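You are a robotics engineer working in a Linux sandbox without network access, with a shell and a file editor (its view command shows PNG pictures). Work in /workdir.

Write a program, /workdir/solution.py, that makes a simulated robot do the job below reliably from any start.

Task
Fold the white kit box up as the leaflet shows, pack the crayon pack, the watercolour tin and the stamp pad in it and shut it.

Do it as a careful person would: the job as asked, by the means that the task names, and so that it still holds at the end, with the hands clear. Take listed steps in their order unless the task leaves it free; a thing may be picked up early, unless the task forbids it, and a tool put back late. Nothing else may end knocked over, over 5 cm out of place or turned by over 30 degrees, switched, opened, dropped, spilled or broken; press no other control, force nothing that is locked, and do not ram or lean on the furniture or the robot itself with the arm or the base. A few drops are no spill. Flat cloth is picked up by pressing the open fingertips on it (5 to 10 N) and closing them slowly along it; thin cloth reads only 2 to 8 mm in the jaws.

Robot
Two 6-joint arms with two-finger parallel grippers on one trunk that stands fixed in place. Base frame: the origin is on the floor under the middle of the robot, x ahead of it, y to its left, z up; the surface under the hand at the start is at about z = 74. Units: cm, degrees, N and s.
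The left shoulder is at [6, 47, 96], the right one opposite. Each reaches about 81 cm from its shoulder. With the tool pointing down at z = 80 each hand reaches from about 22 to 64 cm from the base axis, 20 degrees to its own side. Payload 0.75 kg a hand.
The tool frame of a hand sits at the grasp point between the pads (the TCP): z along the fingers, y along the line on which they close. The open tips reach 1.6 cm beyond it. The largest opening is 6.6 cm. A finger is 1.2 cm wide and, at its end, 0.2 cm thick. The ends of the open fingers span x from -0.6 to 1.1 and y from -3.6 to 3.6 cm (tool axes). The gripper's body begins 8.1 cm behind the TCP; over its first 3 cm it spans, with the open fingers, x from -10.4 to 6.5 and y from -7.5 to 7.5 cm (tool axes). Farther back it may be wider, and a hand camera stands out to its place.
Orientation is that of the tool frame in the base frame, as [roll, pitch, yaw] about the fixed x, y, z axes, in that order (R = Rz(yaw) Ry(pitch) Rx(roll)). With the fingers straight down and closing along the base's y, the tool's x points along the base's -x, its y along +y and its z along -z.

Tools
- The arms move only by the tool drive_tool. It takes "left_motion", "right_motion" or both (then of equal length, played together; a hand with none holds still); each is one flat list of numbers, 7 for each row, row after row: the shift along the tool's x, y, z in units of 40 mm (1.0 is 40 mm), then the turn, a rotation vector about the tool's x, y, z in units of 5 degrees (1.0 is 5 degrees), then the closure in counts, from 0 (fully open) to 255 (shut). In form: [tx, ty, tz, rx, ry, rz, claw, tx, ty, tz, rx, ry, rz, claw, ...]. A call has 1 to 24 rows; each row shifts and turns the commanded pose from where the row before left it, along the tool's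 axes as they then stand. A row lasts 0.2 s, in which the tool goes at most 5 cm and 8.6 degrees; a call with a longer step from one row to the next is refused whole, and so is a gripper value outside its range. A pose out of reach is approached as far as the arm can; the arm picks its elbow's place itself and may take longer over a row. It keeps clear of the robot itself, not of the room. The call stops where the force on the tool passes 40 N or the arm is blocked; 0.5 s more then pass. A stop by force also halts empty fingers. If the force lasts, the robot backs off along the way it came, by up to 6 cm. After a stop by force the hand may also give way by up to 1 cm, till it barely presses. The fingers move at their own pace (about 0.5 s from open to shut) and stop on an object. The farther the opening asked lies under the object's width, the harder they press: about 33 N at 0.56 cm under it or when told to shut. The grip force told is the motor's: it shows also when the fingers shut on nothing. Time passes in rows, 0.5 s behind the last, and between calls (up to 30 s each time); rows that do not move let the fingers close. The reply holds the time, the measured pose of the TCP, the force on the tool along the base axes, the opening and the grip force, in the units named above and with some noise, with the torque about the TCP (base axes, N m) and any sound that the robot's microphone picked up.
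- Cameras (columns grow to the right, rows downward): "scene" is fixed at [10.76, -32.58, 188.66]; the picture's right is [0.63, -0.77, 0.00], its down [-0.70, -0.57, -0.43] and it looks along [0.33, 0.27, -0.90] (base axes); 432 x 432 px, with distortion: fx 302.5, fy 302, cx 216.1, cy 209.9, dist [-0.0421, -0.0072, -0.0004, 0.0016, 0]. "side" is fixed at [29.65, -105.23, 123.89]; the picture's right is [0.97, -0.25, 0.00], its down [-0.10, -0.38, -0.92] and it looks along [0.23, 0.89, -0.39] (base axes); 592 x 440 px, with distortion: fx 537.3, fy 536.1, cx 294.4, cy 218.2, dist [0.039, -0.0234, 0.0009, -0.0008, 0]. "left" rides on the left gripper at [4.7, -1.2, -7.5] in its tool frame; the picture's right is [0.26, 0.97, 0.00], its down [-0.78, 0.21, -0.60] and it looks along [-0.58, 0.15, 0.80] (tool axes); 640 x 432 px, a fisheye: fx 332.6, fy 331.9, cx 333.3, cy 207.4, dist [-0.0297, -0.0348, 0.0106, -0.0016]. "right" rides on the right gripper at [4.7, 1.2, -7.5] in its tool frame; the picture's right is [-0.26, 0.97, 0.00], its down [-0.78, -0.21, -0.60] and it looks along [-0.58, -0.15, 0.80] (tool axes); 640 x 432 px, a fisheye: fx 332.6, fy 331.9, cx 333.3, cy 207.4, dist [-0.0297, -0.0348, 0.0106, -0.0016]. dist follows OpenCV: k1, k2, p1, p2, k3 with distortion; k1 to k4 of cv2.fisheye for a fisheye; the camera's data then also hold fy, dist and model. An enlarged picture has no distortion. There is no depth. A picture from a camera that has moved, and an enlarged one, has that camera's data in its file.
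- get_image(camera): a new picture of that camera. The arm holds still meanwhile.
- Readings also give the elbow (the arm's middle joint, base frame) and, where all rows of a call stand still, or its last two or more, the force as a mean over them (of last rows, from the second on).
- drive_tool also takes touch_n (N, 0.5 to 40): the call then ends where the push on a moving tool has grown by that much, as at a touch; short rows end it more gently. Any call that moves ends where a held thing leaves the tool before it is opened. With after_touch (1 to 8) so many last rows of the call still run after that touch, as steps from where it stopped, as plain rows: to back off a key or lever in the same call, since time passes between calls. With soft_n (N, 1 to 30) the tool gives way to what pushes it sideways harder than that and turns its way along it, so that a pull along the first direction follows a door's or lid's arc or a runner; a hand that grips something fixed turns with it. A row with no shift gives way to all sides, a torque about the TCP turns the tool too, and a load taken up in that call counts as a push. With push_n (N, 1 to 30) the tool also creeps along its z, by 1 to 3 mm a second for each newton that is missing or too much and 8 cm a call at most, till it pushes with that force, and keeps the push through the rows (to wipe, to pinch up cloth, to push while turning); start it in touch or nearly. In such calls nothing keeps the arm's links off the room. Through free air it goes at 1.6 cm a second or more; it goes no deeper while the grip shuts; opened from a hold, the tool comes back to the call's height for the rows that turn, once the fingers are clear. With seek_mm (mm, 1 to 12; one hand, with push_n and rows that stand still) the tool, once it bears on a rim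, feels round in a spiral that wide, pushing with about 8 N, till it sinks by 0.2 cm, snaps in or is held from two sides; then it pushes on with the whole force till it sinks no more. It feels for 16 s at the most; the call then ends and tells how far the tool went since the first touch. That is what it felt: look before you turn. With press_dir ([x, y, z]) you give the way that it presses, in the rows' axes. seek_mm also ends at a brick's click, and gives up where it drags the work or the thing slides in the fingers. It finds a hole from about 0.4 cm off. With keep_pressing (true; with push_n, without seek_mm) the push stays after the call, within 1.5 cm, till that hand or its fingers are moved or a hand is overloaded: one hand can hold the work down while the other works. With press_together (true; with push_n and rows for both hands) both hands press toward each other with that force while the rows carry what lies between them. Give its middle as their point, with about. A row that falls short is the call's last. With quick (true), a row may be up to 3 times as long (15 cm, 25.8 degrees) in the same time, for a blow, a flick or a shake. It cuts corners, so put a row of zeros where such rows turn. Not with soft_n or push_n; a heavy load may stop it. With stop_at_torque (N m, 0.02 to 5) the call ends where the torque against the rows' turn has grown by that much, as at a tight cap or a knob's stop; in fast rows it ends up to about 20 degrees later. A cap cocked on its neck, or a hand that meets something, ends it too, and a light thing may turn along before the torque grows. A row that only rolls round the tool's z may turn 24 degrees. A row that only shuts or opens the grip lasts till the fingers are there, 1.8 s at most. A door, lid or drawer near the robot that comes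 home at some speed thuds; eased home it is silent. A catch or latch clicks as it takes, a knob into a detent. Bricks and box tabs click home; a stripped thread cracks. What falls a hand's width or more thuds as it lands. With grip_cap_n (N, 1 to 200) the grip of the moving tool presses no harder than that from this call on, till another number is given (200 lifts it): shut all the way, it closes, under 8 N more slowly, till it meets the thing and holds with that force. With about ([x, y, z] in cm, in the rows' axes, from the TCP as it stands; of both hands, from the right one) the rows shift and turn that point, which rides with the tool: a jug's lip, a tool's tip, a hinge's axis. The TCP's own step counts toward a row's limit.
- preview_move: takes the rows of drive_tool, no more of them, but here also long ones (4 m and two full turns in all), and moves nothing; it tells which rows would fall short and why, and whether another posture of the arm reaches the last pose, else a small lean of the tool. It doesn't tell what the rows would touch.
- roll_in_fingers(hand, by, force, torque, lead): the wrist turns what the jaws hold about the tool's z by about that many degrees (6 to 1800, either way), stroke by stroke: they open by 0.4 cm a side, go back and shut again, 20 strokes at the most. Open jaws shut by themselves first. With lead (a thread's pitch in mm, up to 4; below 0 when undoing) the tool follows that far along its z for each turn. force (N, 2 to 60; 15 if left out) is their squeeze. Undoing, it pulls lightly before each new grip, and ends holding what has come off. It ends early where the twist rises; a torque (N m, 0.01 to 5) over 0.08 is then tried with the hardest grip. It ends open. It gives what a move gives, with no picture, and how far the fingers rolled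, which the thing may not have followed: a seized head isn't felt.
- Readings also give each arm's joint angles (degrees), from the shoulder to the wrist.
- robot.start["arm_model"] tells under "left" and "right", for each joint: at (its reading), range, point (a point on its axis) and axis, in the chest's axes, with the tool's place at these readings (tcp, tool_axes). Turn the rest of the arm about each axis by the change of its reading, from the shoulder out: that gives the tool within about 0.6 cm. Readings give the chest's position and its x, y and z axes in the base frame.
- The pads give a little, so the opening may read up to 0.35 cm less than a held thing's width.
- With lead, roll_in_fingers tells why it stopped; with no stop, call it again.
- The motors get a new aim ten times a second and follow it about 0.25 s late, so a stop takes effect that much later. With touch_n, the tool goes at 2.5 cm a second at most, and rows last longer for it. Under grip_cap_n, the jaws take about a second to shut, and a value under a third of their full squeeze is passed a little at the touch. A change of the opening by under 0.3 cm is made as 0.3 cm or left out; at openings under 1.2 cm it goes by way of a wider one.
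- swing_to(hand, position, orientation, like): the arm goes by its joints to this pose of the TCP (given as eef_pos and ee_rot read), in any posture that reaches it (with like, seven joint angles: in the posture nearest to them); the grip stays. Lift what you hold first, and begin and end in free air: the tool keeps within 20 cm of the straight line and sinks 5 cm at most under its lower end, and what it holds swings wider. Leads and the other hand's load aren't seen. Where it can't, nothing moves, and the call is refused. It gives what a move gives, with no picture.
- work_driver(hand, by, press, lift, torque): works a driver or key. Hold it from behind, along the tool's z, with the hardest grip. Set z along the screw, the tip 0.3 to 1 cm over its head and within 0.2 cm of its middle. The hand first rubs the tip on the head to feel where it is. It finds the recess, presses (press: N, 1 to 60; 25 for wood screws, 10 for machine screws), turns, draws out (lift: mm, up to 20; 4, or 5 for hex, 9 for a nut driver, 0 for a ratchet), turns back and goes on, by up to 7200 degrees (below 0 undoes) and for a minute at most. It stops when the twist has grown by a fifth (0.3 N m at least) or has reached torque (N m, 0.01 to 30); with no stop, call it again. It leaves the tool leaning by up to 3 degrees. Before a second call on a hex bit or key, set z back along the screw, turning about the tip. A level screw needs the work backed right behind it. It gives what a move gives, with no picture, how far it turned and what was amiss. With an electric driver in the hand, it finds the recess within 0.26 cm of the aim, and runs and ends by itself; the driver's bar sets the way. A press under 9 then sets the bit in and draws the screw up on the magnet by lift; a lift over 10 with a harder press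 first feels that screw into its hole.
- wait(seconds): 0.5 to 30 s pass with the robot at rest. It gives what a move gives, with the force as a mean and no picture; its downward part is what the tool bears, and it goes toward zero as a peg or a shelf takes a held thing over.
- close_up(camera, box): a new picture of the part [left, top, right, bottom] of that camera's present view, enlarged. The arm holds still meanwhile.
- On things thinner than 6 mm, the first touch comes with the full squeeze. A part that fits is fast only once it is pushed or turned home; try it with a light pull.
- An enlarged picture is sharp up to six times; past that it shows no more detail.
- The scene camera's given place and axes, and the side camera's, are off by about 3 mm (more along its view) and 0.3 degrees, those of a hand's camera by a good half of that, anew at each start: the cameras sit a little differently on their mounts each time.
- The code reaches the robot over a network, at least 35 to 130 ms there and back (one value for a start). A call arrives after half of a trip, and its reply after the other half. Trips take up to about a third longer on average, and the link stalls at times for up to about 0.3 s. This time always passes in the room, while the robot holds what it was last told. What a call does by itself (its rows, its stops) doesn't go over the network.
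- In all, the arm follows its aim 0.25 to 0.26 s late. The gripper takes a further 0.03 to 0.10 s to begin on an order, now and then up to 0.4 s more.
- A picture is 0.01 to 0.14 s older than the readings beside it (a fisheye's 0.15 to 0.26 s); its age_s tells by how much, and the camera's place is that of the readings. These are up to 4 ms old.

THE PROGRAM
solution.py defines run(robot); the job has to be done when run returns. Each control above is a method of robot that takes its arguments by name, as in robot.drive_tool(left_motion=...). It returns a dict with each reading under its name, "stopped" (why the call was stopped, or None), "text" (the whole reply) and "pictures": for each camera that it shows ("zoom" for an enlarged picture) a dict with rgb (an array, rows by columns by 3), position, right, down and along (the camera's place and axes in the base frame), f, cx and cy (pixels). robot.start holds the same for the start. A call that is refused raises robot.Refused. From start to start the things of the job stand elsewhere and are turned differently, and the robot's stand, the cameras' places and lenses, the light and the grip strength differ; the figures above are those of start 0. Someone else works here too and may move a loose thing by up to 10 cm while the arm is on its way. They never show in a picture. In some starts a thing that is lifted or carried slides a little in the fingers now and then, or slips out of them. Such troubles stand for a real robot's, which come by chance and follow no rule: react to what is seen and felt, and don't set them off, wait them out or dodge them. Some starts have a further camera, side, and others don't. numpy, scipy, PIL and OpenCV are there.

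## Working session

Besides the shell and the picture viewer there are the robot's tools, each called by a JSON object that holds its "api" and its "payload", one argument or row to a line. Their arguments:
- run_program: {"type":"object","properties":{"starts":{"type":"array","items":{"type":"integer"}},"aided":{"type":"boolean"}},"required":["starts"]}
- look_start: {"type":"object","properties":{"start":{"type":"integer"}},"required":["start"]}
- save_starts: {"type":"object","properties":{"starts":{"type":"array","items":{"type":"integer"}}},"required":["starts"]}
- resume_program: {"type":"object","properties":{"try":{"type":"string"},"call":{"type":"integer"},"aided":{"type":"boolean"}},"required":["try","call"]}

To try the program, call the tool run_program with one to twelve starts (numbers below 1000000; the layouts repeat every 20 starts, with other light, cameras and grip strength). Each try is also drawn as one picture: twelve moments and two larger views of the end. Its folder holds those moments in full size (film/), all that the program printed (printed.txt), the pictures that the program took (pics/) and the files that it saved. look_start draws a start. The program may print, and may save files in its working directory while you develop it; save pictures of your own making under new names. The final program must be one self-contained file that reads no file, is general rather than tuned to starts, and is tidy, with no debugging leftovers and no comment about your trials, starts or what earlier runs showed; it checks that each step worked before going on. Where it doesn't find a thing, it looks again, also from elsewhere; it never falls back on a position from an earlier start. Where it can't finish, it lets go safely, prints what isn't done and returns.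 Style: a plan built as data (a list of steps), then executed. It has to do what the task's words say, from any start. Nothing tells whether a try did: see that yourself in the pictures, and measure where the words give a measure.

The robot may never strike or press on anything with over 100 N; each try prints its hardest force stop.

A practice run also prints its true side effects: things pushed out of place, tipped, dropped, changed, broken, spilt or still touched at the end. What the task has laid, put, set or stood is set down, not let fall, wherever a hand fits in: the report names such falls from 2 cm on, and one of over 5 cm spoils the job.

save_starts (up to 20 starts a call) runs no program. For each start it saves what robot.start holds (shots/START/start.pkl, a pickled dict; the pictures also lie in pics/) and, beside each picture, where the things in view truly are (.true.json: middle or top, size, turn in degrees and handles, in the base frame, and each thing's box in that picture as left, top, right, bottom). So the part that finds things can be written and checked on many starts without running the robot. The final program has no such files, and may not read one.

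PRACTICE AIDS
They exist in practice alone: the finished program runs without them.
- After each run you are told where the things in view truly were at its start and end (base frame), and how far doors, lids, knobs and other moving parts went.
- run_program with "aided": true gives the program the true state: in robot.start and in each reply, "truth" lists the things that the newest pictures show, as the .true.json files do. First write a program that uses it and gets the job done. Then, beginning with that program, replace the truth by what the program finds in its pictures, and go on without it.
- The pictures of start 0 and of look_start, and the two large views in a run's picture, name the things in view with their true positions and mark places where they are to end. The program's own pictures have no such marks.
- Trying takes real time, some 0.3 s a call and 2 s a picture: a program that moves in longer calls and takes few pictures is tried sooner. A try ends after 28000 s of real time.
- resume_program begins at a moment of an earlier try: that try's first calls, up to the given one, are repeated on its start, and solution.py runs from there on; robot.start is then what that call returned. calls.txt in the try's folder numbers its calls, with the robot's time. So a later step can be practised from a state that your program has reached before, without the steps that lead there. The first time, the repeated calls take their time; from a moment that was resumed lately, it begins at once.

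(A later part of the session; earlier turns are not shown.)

```bash
cd /workdir; cat dev/hook.py; cat dev/dry2.py dev/S.py dev/V.py dev/ev.py dev/ov.py o.sh; cat tmp/g1.py
```

```text
# ================================================================ development hook
import sys, pickle, traceback, os, time
np.set_printoptions(suppress=True, linewidth=200, precision=2)
TRUTH = {'right side': ('near', (-12.06, 0), (-9.4, 0)), 'left side': ('far', (12.06, 0), (9.4, 0)),
         'right front ear': ('near front ear', (-12.05, 10.76), (-12.12, 7.82)), 'right back ear': ('near back ear', (-12.05, -10.76), (-12.12, -7.82)),
         'left front ear': ('far front ear', (12.05, 10.76), (12.12, 7.82)), 'left back ear': ('far back ear', (12.05, -10.76), (12.12, -7.82)),
         'front wall': ('front', (0, 10.82), (0, 8.15)), 'wall top': ('top', (0, 13.8), (0, 13.46)), 'inner wall': ('inner', (0, 16.74), (0, 14.12)),
         'back wall': ('back', (0, -10.82), (0, -8.15)), 'lid': ('lid', (0, -21.14), (0, -13.47)),
         'right lid wing': ('near wing', (-11, -21.47), (-8.95, -21.15)), 'left lid wing': ('far wing', (11, -21.47), (8.95, -21.15))}
SHORT = {n: ''.join(w[0] for w in n.split()).upper() if ' ' in n else n for n in CREASES}


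def from_truth(truth, fresh, expected=None):
    a = {**(expected.angles if expected else {}), **{(TRUTH[n][0] if n in TRUTH else 'flap'): t['now'] for n, t in truth.items() if 'now' in t and n in fresh}}
    m = Box([0, 0, 0], np.eye(3), a); A = []; B = []
    def chain(k): return k == 'base' or (any(TRUTH.get(n, [0])[0] == k for n in fresh) and chain(PANELS[k].parent))
    for n in fresh:
        t = truth[n]
        if n == 'white kit box' and 'centre' in t and t.get('size', [0, 0, 0])[2] < 0.5: A.append(np.zeros(3)); B.append(t['centre'])
        if n in TRUTH:
            k, ce, pv = TRUTH[n]
            if chain(PANELS[k].parent) and 'pivot' in t: A.append(m.point(k, *pv)); B.append(t['pivot'])
            if chain(k) and 'centre' in t: A.append(m.point(k, *ce)); B.append(t['centre'])
    if len(A) < 3: return None
    A = np.array(A); B = np.array(B, float)
    R = Rotation.align_vectors(B - B.mean(0), A - A.mean(0))[0].as_matrix()
    return Box(B.mean(0) - R @ A.mean(0), R, a)


def brief(b, o=None):
    return (f"{np.round(b.middle, 1)} th {b.heading:.0f} up {np.round(np.degrees(np.arcsin(b.axes[2, :2])))} "
            + ' '.join(f'{SHORT[k]}={v:.0f}' for k, v in b.angles.items() if abs(v - (o.angles[k] if o else 0)) > 1.9))


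class Spy:
    """counts calls and gathers the truth"""
    def __init__(s, robot):
        s.robot, s.start, s.Refused = robot, robot.start, robot.Refused
        s.n, s.truth, s.fresh, s.shots, s.t = 0, {}, [], [], 0
    def __getattr__(s, tool):
        def call(**k):
            try: r = getattr(s.robot, tool)(**k)
            except s.Refused as e: print('  REFUSED', tool, str(e)[:200]); raise
            s.n += 1; s.t = r.get('t', s.t)
            if tool in ('get_image', 'close_up'):
                p = dict(next(iter(r['pictures'].values()))); name = f"v{s.n:04d}_{k['camera']}.png"
                if PICTURES: cv2.imwrite(name, p['rgb'][..., ::-1])
                p['rgb'] = name; s.shots.append((k['camera'], p, k.get('box')))
                for t in r.get('truth') or []:
                    n = t['name'].replace('white kit box ', ''); s.truth[n] = t
                    if n not in s.fresh: s.fresh.append(n)
            else:
                s.fresh, s.shots = [], []
                extra = [l for l in r['text'].split('\n') if not re.match(r'(t:|left_|right_|chest|left joints|right joints|stops so far|$)', l)]
                if extra: print(f'  [{s.n}] TXT', ' | '.join(extra)[:200])
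            return r
        return call


def hands_line(job, box):
    out = ''
    for h in HANDS:
        r = job.arms.reached(h)
        if hand_gap(h, r, box.points()) < 1.5:
            out += f" | {h[0].upper()} {np.round(box.local(r.tip), 1)} e{np.round(box.axes.T @ (r.tip - job.arms.pose(h).tip), 1)} F{np.round(box.axes.T @ job.arms.readings[h + '_force']).astype(int)} w{job.arms.width(h)}"
    return out


LOG = []
_see = Job.see
if 'Eyes' not in globals():
    class Eyes:
        def __init__(s, arms): s.arms = arms


def shoot(job, box, hands):
    for cam in ('scene', 'side'):
        c = job.arms.robot.cams.get(cam)
        if c is None: continue
        P = box.points() if box else np.array([[25, -40, 74], [65, 20, 74], [25, 40, 74], [65, -40, 74.]])
        d = P - c['position']; q = np.c_[d @ c['right'], d @ c['down']] / (d @ c['along'])[:, None] * c['f'] + [c['cx'], c['cy']]
        m = 5 * c['f'] / (d @ c['along']).mean(); H, W = c['rgb'].shape[:2]
        lo, hi = np.clip(q.min(0) - m, 0, [W, H]), np.clip(q.max(0) + m, 0, [W, H])
        job.arms.robot.close_up(camera=cam, box=[int(x) for x in (*lo, *hi)])
    for h in hands: job.arms.robot.get_image(camera=h)


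def dev_see(job, expected=None, hands=()):
    spy = job.arms.robot; expected = expected or job.box; fake = type(spy.robot).__name__ == 'Fake'
    if fake:
        job.box = expected or spy.robot.box; return job.box
    if MODE == 'truth':
        if PICTURES: shoot(job, expected, HANDS)
        else: spy.get_image(camera='scene')
        true = job.box = from_truth(spy.truth, spy.fresh, expected) or expected
    else:
        try: _see(job, expected, hands)
        finally: true = from_truth(spy.truth, spy.fresh, job.box) if spy.truth else None
    caller = sys._getframe(1).f_code.co_name
    line = f'[{spy.n}] {spy.t:.0f}s {caller}: {brief(true or job.box, LOG[-1]["shown"] if LOG else None)}{hands_line(job, true or job.box)}'
    if MODE != 'truth' and true:
        bad = {SHORT[k]: round(job.box.angles[k] - v) for k, v in true.angles.items() if abs(job.box.angles[k] - v) > 5}
        line += f' ## off {np.round(job.box.middle - true.middle, 1)} {angle_between(job.box.axes, true.axes):.0f}d {bad or ""}'
    print(line, flush=True)
    plain = lambda b: b and (b.middle, b.axes, b.angles)
    LOG.append(dict(n=spy.n, caller=caller, step=STATE['step'], shots=list(spy.shots), hands=list(hands), shown=true or job.box, true=plain(true), expected=plain(expected), found=plain(job.box),
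                    truth=dict(spy.truth), fresh=list(spy.fresh), joints={h: job.arms.read_joints(h) for h in HANDS}, error={h: job.arms.arm[h].error.copy() for h in HANDS},
                    readings={k: v for k, v in job.arms.readings.items() if k not in ('pictures', 'truth', 'arm_model')}))
    return job.box


_find = Job.find


def dev_find(job, goods, hands=()):
    spy = job.arms.robot; fake = type(spy.robot).__name__ == 'Fake'
    if MODE == 'truth' or fake:
        if not fake:
            if PICTURES: shoot(job, None, hands)
            else: spy.get_image(camera=hands[0] if hands else 'scene')
    else: _find(job, goods, hands)
    t = (spy.truth or getattr(spy.robot, 'truth', {})).get(goods.name) if not fake or spy.truth else spy.robot.truth[goods.name]
    true = t and Lying(np.array(t['centre'], float), t['yaw'] % 180 - 180)
    if MODE == 'truth' or fake: job.lying[goods] = true
    got = job.lying[goods]
    print(f'[{spy.n}] {spy.t:.0f}s {goods.name}: {np.round(got.middle, 1)} {got.heading:.0f} in box {np.round(job.box.local(got.middle), 1)}', f'tilt {t["tilt"]} fresh {goods.name in spy.fresh} off {np.round(got.middle - true.middle, 1)} {got.heading - true.heading:.0f}' if t else '', flush=True)
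    LOG.append(dict(n=spy.n, caller='find', goods=goods.name, step=STATE['step'], shots=list(spy.shots), hands=list(hands), shown=LOG[-1]['shown'] if LOG else None, true=(job.box.middle, job.box.axes, job.box.angles),
                    truth=dict(spy.truth), fresh=list(spy.fresh), joints={h: job.arms.read_joints(h) for h in HANDS}, error={h: job.arms.arm[h].error.copy() for h in HANDS}))
    return got


Job.see, Job.find = dev_see, dev_find
STATE = {'step': 0}


def freeze(x):
    if isinstance(x, Box): return ('Box', x.middle, x.axes, x.angles)
    if isinstance(x, Pose): return ('Pose', *x)
    if isinstance(x, Lying): return ('Lying', *x)
    if isinstance(x, dict): return {(('Goods', *k) if isinstance(k, Goods) else k): freeze(v) for k, v in x.items()}
    return x


def thaw(x):
    if isinstance(x, tuple) and x and isinstance(x[0], str) and x[0] in ('Box', 'Pose', 'Lying', 'Goods'): return globals()[x[0]](*x[1:])
    if isinstance(x, dict): return {thaw(k): thaw(v) for k, v in x.items()}
    return x


def mark(job, key):
    spy = job.arms.robot
    MARKS[key] = pickle.loads(pickle.dumps(dict(n=spy.n, truth=spy.truth, cams=spy.cams, arm={h: freeze(vars(a)) for h, a in job.arms.arm.items()}, clicks=job.arms.clicks,
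                      readings={k: v for k, v in job.arms.readings.items() if k not in ('pictures', 'truth')},
                      job=freeze({k: v for k, v in vars(job).items() if k not in ('arms', 'eyes')}), eyes=freeze({k: v for k, v in vars(job.eyes).items() if k != 'arms'}))))
    print(f'== mark {key} call {spy.n} t {spy.t:.0f}', flush=True)


MARKS = {}


def where():
    tb = sys.exc_info()[2]
    while tb.tb_next: tb = tb.tb_next
    L = tb.tb_frame.f_locals
    print('   ', {k: (np.round(v[-1]) if k == 'q' and v is not None and np.ndim(v) == 2 else v) for k, v in L.items() if k in ('q', 'joints', 'hand', 'needed')}, L['best'][0] if 'best' in L else '')


def run(robot):
    old = sys.stdout; sys.stdout = open('out.txt', 'w'); spy = Spy(robot); t0 = time.time()
    try:
        first = 0
        if RESUME and (robot.start['t'] > 0 or type(robot).__name__ == 'Fake'):
            MARKS.update(pickle.load(open(RESUME[0] + '/marks.pkl', 'rb'))); s = MARKS[RESUME[1]]
            spy.start = {**s['readings'], 'pictures': s['cams']}; job = Job(spy)
            spy.n, spy.truth, spy.cams, job.arms.clicks = s['n'], s['truth'], s['cams'], s['clicks']
            for h in HANDS: vars(job.arms.arm[h]).update(thaw(s['arm'][h]))
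            vars(job).update(thaw(s['job'])); vars(job.eyes).update(thaw(s['eyes']))
            for k in [k for k, v in MARKS.items() if v['n'] > s['n']]: del MARKS[k]
            first = RESUME[1] if isinstance(RESUME[1], int) else len(PLAN)
        else:
            spy.cams = {k: v for k, v in robot.start['pictures'].items() if k in ('scene', 'side')}
            job = Job(spy); start(job)
        for number in range(first, min(len(PLAN), LAST)):
            STATE['step'] = number; mark(job, number); print('==', PLAN[number].name)
            if not carry_out(job, PLAN[number]):
                print('NOT DONE', PLAN[number].name); break
        else:
            if first < min(len(PLAN), LAST): mark(job, min(len(PLAN), LAST))
            if 'extra' in globals(): extra(job)
        print('END', brief(job.box), 'real', round(time.time() - t0))
    except Exception:
        traceback.print_exc(file=sys.stdout, limit=-4); where()
    finally:
        for e in LOG: e.pop('shown', None)
        pickle.dump(MARKS, open('marks.pkl', 'wb')); pickle.dump(LOG, open('log.pkl', 'wb'))
        sys.stdout.close(); sys.stdout = old
"""offline dry run of solution.py (truth build): python3 dev/dry2.py START ; V=1 prints all"""
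import sys,os,pickle,json,re,time,importlib.util,numpy as np
from scipy.spatial.transform import Rotation as Rot
spec=importlib.util.spec_from_file_location('sol','/workdir/solution.py'); S=importlib.util.module_from_spec(spec); spec.loader.exec_module(S)
class Fake:
    class Refused(Exception): pass
    def __init__(s,n):
        s.start=pickle.load(open(f'/workdir/shots/{n}/start.pkl','rb'))
        T={t['name'].replace('white kit box ',''):t for t in json.load(open(f'/workdir/shots/{n}/pics/000_scene.true.json'))['things']}
        s.box=S.from_truth(T,list(T)); s.truth=T
        s.r={k:v for k,v in s.start.items() if k!='pictures'}
        if S.RESUME: s.r=pickle.load(open(S.RESUME[0]+'/marks.pkl','rb'))[S.RESUME[1]]['readings']
        s.r['text']=''; s.r['stopped']=None; s.n=0; s.worst={}; s.cap=200
    def put(s,h):
        a=s.job.arms.arm[h]; q=a.q; p,R=S.forward(h,q)[:2]; r=s.r=dict(s.r)
        r[h+'_eef_pos']=list(p); r[h+'_ee_rot']=list(Rot.from_matrix(R).as_euler('xyz',degrees=True)); r[h+'_joint angles']=list(np.insert(q,2,0)); r[h+'_width']=max(a.opening,5.1 if h=='left' and s.cap<100 else 0.3)
    def drive_tool(s,**k):
        s.cap=k.get('grip_cap_n',s.cap); s.n+=1; s.r['t']+=0.5+0.2*max(len(k.get(h+'_motion',[])) for h in S.HANDS)/7
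        for h in S.HANDS:
            if h+'_motion' in k:
                for row in np.reshape(k[h+'_motion'],(-1,7)): assert np.linalg.norm(row[:3])<=1.25 and np.linalg.norm(row[3:6])<=1.72,row
                s.put(h)
        return s.r
    def swing_to(s,hand,like,**k): s.job.arms.arm[hand].q=np.delete(like,2); s.put(hand); return s.r
    def wait(s,seconds): s.r['t']+=seconds; return s.r
    def close_up(s,**k): return {'pictures':{'zoom':None}}
    def get_image(s,camera): return {'pictures':{camera:None}}
f=Fake(sys.argv[1]); init=S.Job.__init__
def grab(j,r): init(j,r); f.job=j
S.Job.__init__=grab; play=S.Arms.play
def check(a,tracks,**o):
    who=[x.function for x in __import__('inspect').stack()[1:5] if x.function not in('move','go')][:2]
    n=len(next(iter(tracks.values()))); w={}
    for i in range(n):
        P={h:S.Pose(*S.forward(h,tracks[h][i][0])[:2],tracks[h][i][1]) if h in tracks else a.pose(h) for h in S.HANDS}
        w['arms']=min(w.get('arms',9),S.arms_gap(P)-1.5)
        for h in tracks:
            w[h+' room']=min(w.get(h+' room',9),S.room_gap(S.hand_points(h,P[h]),S.KEEP_OUT[:3] if 'pack' in who else S.KEEP_OUT)-0.5); w[h+' ease']=min(w.get(h+' ease',9),S.track_ease(np.array([tracks[h][i][0]]))-0.5)
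            w[h+' table']=min(w.get(h+' table',9),S.hand_points(h,P[h],S.BODY_ONLY)[:,2].min()-74.7)
    bad={k:round(float(v),1) for k,v in w.items() if v<0}
    if bad: print('  CLOSE',who,bad)
    return play(a,tracks,**o)
S.Arms.play=check
S.carry_out=lambda job,step:(step.place and S.bring(job,step.place,4.5),step.action(job,**step.settings),print('   ->',S.brief(job.box),round(f.r['t'])),True)[-1]
os.chdir('/workdir/tmp'); S.run(f)
print('\n'.join(l[:200] for l in open('out.txt').read().split('\n') if os.environ.get('V') or not l.startswith('== mark')))
import sys; sys.path.insert(0,'/workdir')
from solution import *
import itertools
WALLS=dict(near=80,far=80,**{e:82 for e in EARS})
TRAY=dict(near=89,far=89,front=90,top=81,inner=98,back=35,**{e:(90 if 'front' in e else 82) for e in EARS})
def why(hand,way,boxes):
    e,q=best_posture(hand,way)
    if q is None or e<-5: return 'reach'
    t=follow(hand,way,q)
    return dict(joints=round(e,1),q0=np.round(t[0]).astype(int),q1=np.round(t[-1]).astype(int),room=round(min(room_gap(hand_points(hand,p)) for p in way),1),table=round(min(hand_points(hand,p,BODY_ONLY)[:,2].min()-74 for p in way),1),box=round(min(hand_gap(hand,p,b.points(),BODY_ONLY) for p,b in zip(way,boxes)),1))
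def best(f,*grids,n=8):
    out=sorted(((round(float(f(*a)),2),a) for a in itertools.product(*grids)),key=lambda x:-x[0])[:n]
    for o in out: print('  ',o)
    return out
def fingers(hand,way,box,skip=()):
    """gap from fingers to each other panel"""
    out={n:round(float(min(hand_gap(hand,p,box.points([n]),slice(0,2)) for a,b in zip(way,way[1:]) for p in (a,a.toward(b,.5),b))),1) for n in PANELS if n not in skip}
    return {k:v for k,v in out.items() if v<1}
"""vision harness: replays logged looks"""
import sys,glob,pickle,time,os; os.environ.setdefault('OPENBLAS_NUM_THREADS','1'); sys.path.insert(0,'/workdir')
import importlib.util
src=''.join(open(f'/workdir/src/{n}.py').read() for n in 'a_geometry b_box c_vision d_arms e_steps f_plan'.split()); exec(compile(src,'sol','exec'))
cv2.setNumThreads(1); np.set_printoptions(suppress=True,linewidth=220,precision=2)
SHORT = {n: ''.join(w[0] for w in n.split()).upper() if ' ' in n else n for n in CREASES}
def load(run):
    d=glob.glob(f'/workdir/runs/{run}')[0]; L=pickle.load(open(d+'/log.pkl','rb'))
    for e in L: e['dir']=d
    return L
def pic(e,cam):
    for c,p,_ in e['shots']:
        if c==cam: return {**p,'rgb':cv2.imread(e['dir']+'/'+p['rgb'])[...,::-1].copy()}
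class Rob:
    class Refused(Exception): pass
    def __init__(s,e): s.e=e; s.start={**e['readings'],'pictures':{}}
def draw(state,views,path='/workdir/tmp/a.png',true=None):
    fs=[]
    for v in views:
        im=v.picture['rgb'][...,::-1].copy(); im[v.clear<.5]=im[v.clear<.5]*.6+np.array([60,0,60])
        s=800/im.shape[1]; im=cv2.resize(im,None,fx=s,fy=s,interpolation=cv2.INTER_CUBIC)
        for st,col in ((true,(255,255,0)),(state,None)):
            if st is None: continue
            b=visible_borders(st,v)
            if not len(b.owner): continue
            ev,cl=edge_evidence(b,v,.2); q=(v.pixels(b.points+(np.abs(b.face)[:,None]*b.across)[:,None])+.5)*s-.5
            for qq,vis,x,bk in zip(q,b.visible,ev.max(1),b.backed):
                for p in qq[vis]: cv2.circle(im,tuple(int(c*16) for c in np.clip(p,-99,2000)),(20 if col else 36),col or ((0,200,0) if x>1.5 else (0,0,255)),1 if bk.mean()>.5 else -1,cv2.LINE_AA,4)
        f=f'/workdir/tmp/ov{len(fs)}.png'; cv2.imwrite(f,im); fs.append(f)
    os.system(f'python3 /workdir/dev/mont.py 2 800 '+' '.join(fs))
"""replay logged looks through Eyes: python3 dev/ev.py 'GLOB' [N to draw]; env CAMS=all|asked|noside, V=1 verbose"""
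import sys; sys.path.insert(0,'/workdir/dev')
from V import *
from multiprocessing import Pool
TR={'near':'right side','far':'left side','near front ear':'right front ear','near back ear':'right back ear','far front ear':'left front ear','far back ear':'left back ear','front':'front wall','top':'wall top','inner':'inner wall','back':'back wall','lid':'lid','near wing':'right lid wing','far wing':'left lid wing'}
MODE=os.environ.get('CAMS','asked')
class Rob2(Rob):
    def close_up(s,camera,box): return {'pictures':{'zoom':pic(s.e,camera)}}
    def get_image(s,camera): return {'pictures':{camera:pic(s.e,camera)}}
def replay(run,stop=None):
    L=[e for e in load(run) if e['caller']!='find' and 'readings' in e and e['true']]; rob=Rob2(L[0]); rob.start['pictures']={c:pic(L[0],c) for c in FIXED_CAMERAS if not(MODE=='noside' and c=='side')}
    arms=Arms(rob); eyes=Eyes(arms); out=[]; last=None; lasttrue=None
    for i,e in enumerate(L):
        if e['caller']=='roll_over' and e['n']>[x['n'] for x in L if x['caller']=='roll_over'][0]+130 and not os.environ.get('ALL'): continue
        rob.e=e; arms.readings=e['readings']; true=Box(*e['true']); exp=Box(*e['expected']) if e['expected'] else None
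        if exp and e['n']>L[i-1]['n'] and out and out[-1]['n']!=L[i-1]['n']: exp=true
        if e['caller']=='roll_over' or e['caller']=='carry_out' and e['step']==7: exp=exp.folded({k:true.angles[k]+np.random.default_rng(e['n']).normal(0,5) for k in ('front','top','inner','near','far','near front ear','far front ear')})
        elif exp and last and lasttrue:  # carry the errors of the last estimate over where nothing moved
            same=np.abs(lasttrue.change_to(exp))<.5; exp=exp.changed(np.clip(lasttrue.change_to(last),-15,15)*same*(np.arange(20)>=6))
        have=[c for c,_,_ in e['shots'] if c in HANDS]
        hands=have if MODE!='asked' or i==0 else [h for h in e['hands'] if h in have]
        t=time.time(); got=eyes.find_box(exp or FLAT.placed(45,0,0),hands,lost=not exp); t=time.time()-t; F,views=eyes.last; F=F._replace(state=got or F.state)
        d=true.change_to(F.state); d[8]+=d[7]; d[7]=0
        if d[6]>-99 and true.angles['front']>60: d[[10+3,10+6]]=0 if 0 else d[[13,16]]
        out.append(dict(run=run,n=e['n'],caller=e['caller'],step=e['step'],d=d,t=t,ok=got is not None,ratio=F.found.sum()/max(F.seen.sum(),1),found=F.found.sum(),sd=np.sqrt(np.diag(F.covariance))[:20],e=true.change_to(exp) if exp else d*0,front=true.angles['front'],fresh={k:TR.get(k,'lid flap') in e['fresh'] for k in CREASES}))
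        last,lasttrue=F.state,true
        if stop==e['n']:
            draw(F.state,views,true=true if os.environ.get('TRUE') else None); print('true',np.round(list(true.angles.values()))); print('exp ',out[-1]['e'].round(1)); print('fit ',d.round(1)); print('sd  ',out[-1]['sd'].round(1)); print(F.seen.round(),F.found.round(),F.errors.reshape(4,6)); break
    return out
if __name__=='__main__':
    runs=[os.path.basename(d) for g in sys.argv[1].split() for d in sorted(glob.glob('/workdir/runs/'+g))]
    if len(sys.argv)>2: replay(runs[0],int(sys.argv[2])); sys.exit()
    with Pool(2) as p: R=p.map(replay,runs,1)
    for r in R:
        D=np.array([x['d'] for x in r]); g=np.median(D[:,:6],0); bad=0
        print(r[0]['run'],len(r),'gauge',g.round(2),'t mean/max',np.mean([x['t'] for x in r]).round(1),max(x['t'] for x in r).__round__(1))
        for x in r:
            d=x['d'].copy(); d[:6]-=g; w={SHORT[k]:f"{round(v)}({round(e)})" for k,v,e in zip(CREASES,d[6:],x['e'][6:]) if abs(v)>float(os.environ.get('TOL',9)) and not('front ear' in k and x['front']>60) and x['fresh'][k]}
            if w or not x['ok'] or np.linalg.norm(d[:3])>.6 or np.linalg.norm(d[3:6])>3:
                bad+=1
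                if os.environ.get('V'): print(f"   {x['n']} s{x['step']} {x['caller'][:7]} {'' if x['ok'] else 'LOST'} r{x['ratio']:.2f} f{x['found']:.0f} p{np.linalg.norm(d[:3]):.1f} a{np.linalg.norm(d[3:6]):.0f}",' '.join(f'{k}={v}' for k,v in w.items()))
        print('  bad',bad)
    D=np.abs(np.array([x['d']-np.r_[np.median([y['d'][:6] for y in r],0),np.zeros(14)] for r in R for x in r]))
    print(list(SHORT.values())); print('p50',np.percentile(D,50,0).round(1)); print('p90',np.percentile(D,90,0).round(1)); print('p99',np.percentile(D,99,0).round(1))
"""overlay true box on the pictures of a log entry: python3 dev/ov.py RUN N"""
import sys,glob,pickle; sys.path.insert(0,'/workdir/dev')
from S import *
import geo
d=glob.glob(f'/workdir/runs/{sys.argv[1]}*')[0]; L=pickle.load(open(d+'/log.pkl','rb')); ims=[]
for e in L:
    if str(e['n']) not in sys.argv[2:]: continue
    b=Box(*e['true'])
    for cam,p,_ in e['shots']:
        im=cv2.imread(d+'/'+p['rgb']); s=800/im.shape[1]; im=cv2.resize(im,None,fx=s,fy=s,interpolation=cv2.INTER_CUBIC)
        for n,pa in PANELS.items():
            r=pa.outline
            for a,c in zip(r,r[1:]+r[:1]):
                P=along(b.point(n,*a),b.point(n,*c),1.0)
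                if ((P-p['position'])@p['along']).min()>0: cv2.polylines(im,[np.int32(((geo.project(p,P)+.5)*s-.5)*16)],False,(0,0,255),1,cv2.LINE_AA,4)
        f=f'/workdir/tmp/ov{len(ims)}.png'; cv2.imwrite(f,im); ims.append(f)
import os; os.system(f'python3 /workdir/dev/mont.py {2 if len(ims)<5 else 3} {800 if len(ims)<5 else 640} '+' '.join(ims))
#!/bin/bash
# out.txt of the newest run (all its starts), or of runs matching $1
n=${1:-$(ls /workdir/runs | tail -1 | cut -c1-3)}; for d in /workdir/runs/$n*/; do echo "#### $d"; cut -c1-${W:-210} $d/out.txt | tail -${T:-1000}; done
import sys; sys.path.insert(0,'/workdir/dev')
from ev import *
def show(eyes,g,got,t):
    F=eyes.last[0]; s=F.state
    print('  ',g.name[:6],'ok' if got else 'NONE',(s(0,0,g.size[2]/2)-t['centre']).round(1),round((s.heading-t['yaw']+90)%180-90),np.degrees(np.arcsin(s.axes[2,:2])).round(),F.found.sum().round(),F.seen.sum().round(),end='')
for n in '0 1 3 7 8 9 12 14'.split():
    e=load('084_start'+n)[0]; rob=Rob2(e); rob.start['pictures']={c:pic(e,c) for c in FIXED_CAMERAS}; arms=Arms(rob); eyes=Eyes(arms)
    b=eyes.find_box(FLAT.placed(45,0,0),HANDS,lost=True); print(n,Box(*e['true']).change_to(b)[:6].round(1),end='')
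    for g in (TIN,CRAYONS,PAD): t=time.time(); got=eyes.find_goods(g); show(eyes,g,got,e['truth'][g.name])
    print(round(time.time()-t,1))
```

```bash
cd /workdir; ls runs | tail -20
```

```text
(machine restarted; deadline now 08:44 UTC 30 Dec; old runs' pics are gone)
Run 064: Nw pinch-fold 117 -> 66; nutcracker 152 -> rest only 69 (!).
Run 065: after restart the open-loop replay DIVERGED (no latch); old resume points useless. Replay of 350 calls took 15 min real.
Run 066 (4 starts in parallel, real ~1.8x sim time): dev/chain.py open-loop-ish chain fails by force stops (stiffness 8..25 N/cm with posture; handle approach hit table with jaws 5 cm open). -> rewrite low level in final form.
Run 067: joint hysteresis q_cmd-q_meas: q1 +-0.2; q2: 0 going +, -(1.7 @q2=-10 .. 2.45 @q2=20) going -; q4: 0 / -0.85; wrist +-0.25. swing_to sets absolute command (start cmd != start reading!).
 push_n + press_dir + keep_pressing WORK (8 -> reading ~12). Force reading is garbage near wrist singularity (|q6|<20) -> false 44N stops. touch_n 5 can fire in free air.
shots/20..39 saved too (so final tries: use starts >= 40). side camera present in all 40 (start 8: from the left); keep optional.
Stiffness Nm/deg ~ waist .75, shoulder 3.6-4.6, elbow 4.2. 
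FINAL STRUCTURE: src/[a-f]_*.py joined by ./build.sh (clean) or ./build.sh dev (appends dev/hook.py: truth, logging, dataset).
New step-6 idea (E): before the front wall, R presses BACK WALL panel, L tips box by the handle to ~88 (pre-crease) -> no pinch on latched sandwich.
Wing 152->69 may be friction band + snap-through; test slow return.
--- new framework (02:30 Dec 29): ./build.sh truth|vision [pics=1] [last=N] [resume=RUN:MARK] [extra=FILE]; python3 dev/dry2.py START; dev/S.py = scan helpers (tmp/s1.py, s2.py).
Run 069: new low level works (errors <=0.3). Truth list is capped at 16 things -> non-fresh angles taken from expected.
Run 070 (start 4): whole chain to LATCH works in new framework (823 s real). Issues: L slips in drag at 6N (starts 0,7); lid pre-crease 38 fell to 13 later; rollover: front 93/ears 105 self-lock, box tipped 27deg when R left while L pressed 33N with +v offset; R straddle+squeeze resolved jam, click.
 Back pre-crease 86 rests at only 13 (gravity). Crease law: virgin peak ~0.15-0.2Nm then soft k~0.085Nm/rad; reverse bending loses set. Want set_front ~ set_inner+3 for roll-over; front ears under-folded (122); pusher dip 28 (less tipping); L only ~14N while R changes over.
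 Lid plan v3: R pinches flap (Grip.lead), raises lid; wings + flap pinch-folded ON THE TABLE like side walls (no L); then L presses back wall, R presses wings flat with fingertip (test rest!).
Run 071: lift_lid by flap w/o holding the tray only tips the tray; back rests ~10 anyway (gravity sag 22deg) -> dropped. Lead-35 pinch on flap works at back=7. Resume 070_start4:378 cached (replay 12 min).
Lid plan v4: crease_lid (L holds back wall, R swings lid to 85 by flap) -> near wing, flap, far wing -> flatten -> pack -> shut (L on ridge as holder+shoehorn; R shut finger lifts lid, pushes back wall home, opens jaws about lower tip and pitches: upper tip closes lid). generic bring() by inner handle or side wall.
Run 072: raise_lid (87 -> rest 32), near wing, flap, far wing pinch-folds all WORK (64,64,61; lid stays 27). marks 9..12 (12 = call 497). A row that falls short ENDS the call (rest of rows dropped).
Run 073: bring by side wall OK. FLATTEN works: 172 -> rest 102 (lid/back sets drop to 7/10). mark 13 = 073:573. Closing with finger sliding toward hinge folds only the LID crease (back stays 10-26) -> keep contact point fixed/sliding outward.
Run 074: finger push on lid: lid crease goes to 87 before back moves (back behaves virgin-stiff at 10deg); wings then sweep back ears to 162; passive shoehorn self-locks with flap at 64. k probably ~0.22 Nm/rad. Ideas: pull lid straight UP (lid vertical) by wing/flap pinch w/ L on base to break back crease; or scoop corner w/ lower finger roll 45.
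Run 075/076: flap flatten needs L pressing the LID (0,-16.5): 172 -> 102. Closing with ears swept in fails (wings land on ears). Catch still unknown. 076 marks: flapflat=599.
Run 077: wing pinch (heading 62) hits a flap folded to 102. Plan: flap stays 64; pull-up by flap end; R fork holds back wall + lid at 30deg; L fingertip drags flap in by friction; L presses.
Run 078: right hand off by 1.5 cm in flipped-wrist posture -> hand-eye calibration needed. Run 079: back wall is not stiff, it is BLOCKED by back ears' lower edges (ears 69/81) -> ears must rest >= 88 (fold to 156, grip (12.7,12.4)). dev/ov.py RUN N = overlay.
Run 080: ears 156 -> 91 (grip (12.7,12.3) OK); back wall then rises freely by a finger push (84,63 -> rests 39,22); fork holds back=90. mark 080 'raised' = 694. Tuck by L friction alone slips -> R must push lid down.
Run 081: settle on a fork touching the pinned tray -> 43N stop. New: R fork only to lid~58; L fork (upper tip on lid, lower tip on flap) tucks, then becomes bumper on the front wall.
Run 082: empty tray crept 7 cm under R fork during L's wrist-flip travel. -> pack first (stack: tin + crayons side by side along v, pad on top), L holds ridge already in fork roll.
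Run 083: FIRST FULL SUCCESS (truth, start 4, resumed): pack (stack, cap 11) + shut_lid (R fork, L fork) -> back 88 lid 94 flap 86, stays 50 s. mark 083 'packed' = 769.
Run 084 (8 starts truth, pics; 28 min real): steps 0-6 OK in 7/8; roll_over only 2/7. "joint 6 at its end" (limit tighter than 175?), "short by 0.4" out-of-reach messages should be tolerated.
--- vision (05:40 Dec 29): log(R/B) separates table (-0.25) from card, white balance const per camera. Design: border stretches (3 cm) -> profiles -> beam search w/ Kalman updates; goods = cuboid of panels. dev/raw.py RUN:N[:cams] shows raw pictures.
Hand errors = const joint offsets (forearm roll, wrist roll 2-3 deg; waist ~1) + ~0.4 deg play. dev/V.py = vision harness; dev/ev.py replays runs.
072_start4
073_start4
074_start4
075_start4
076_start4
077_start4
078_start4
079_start4
080_start4
081_start4
082_start4
083_start4
084_start0
084_start1
084_start12
084_start14
084_start3
084_start7
084_start8
084_start9
```

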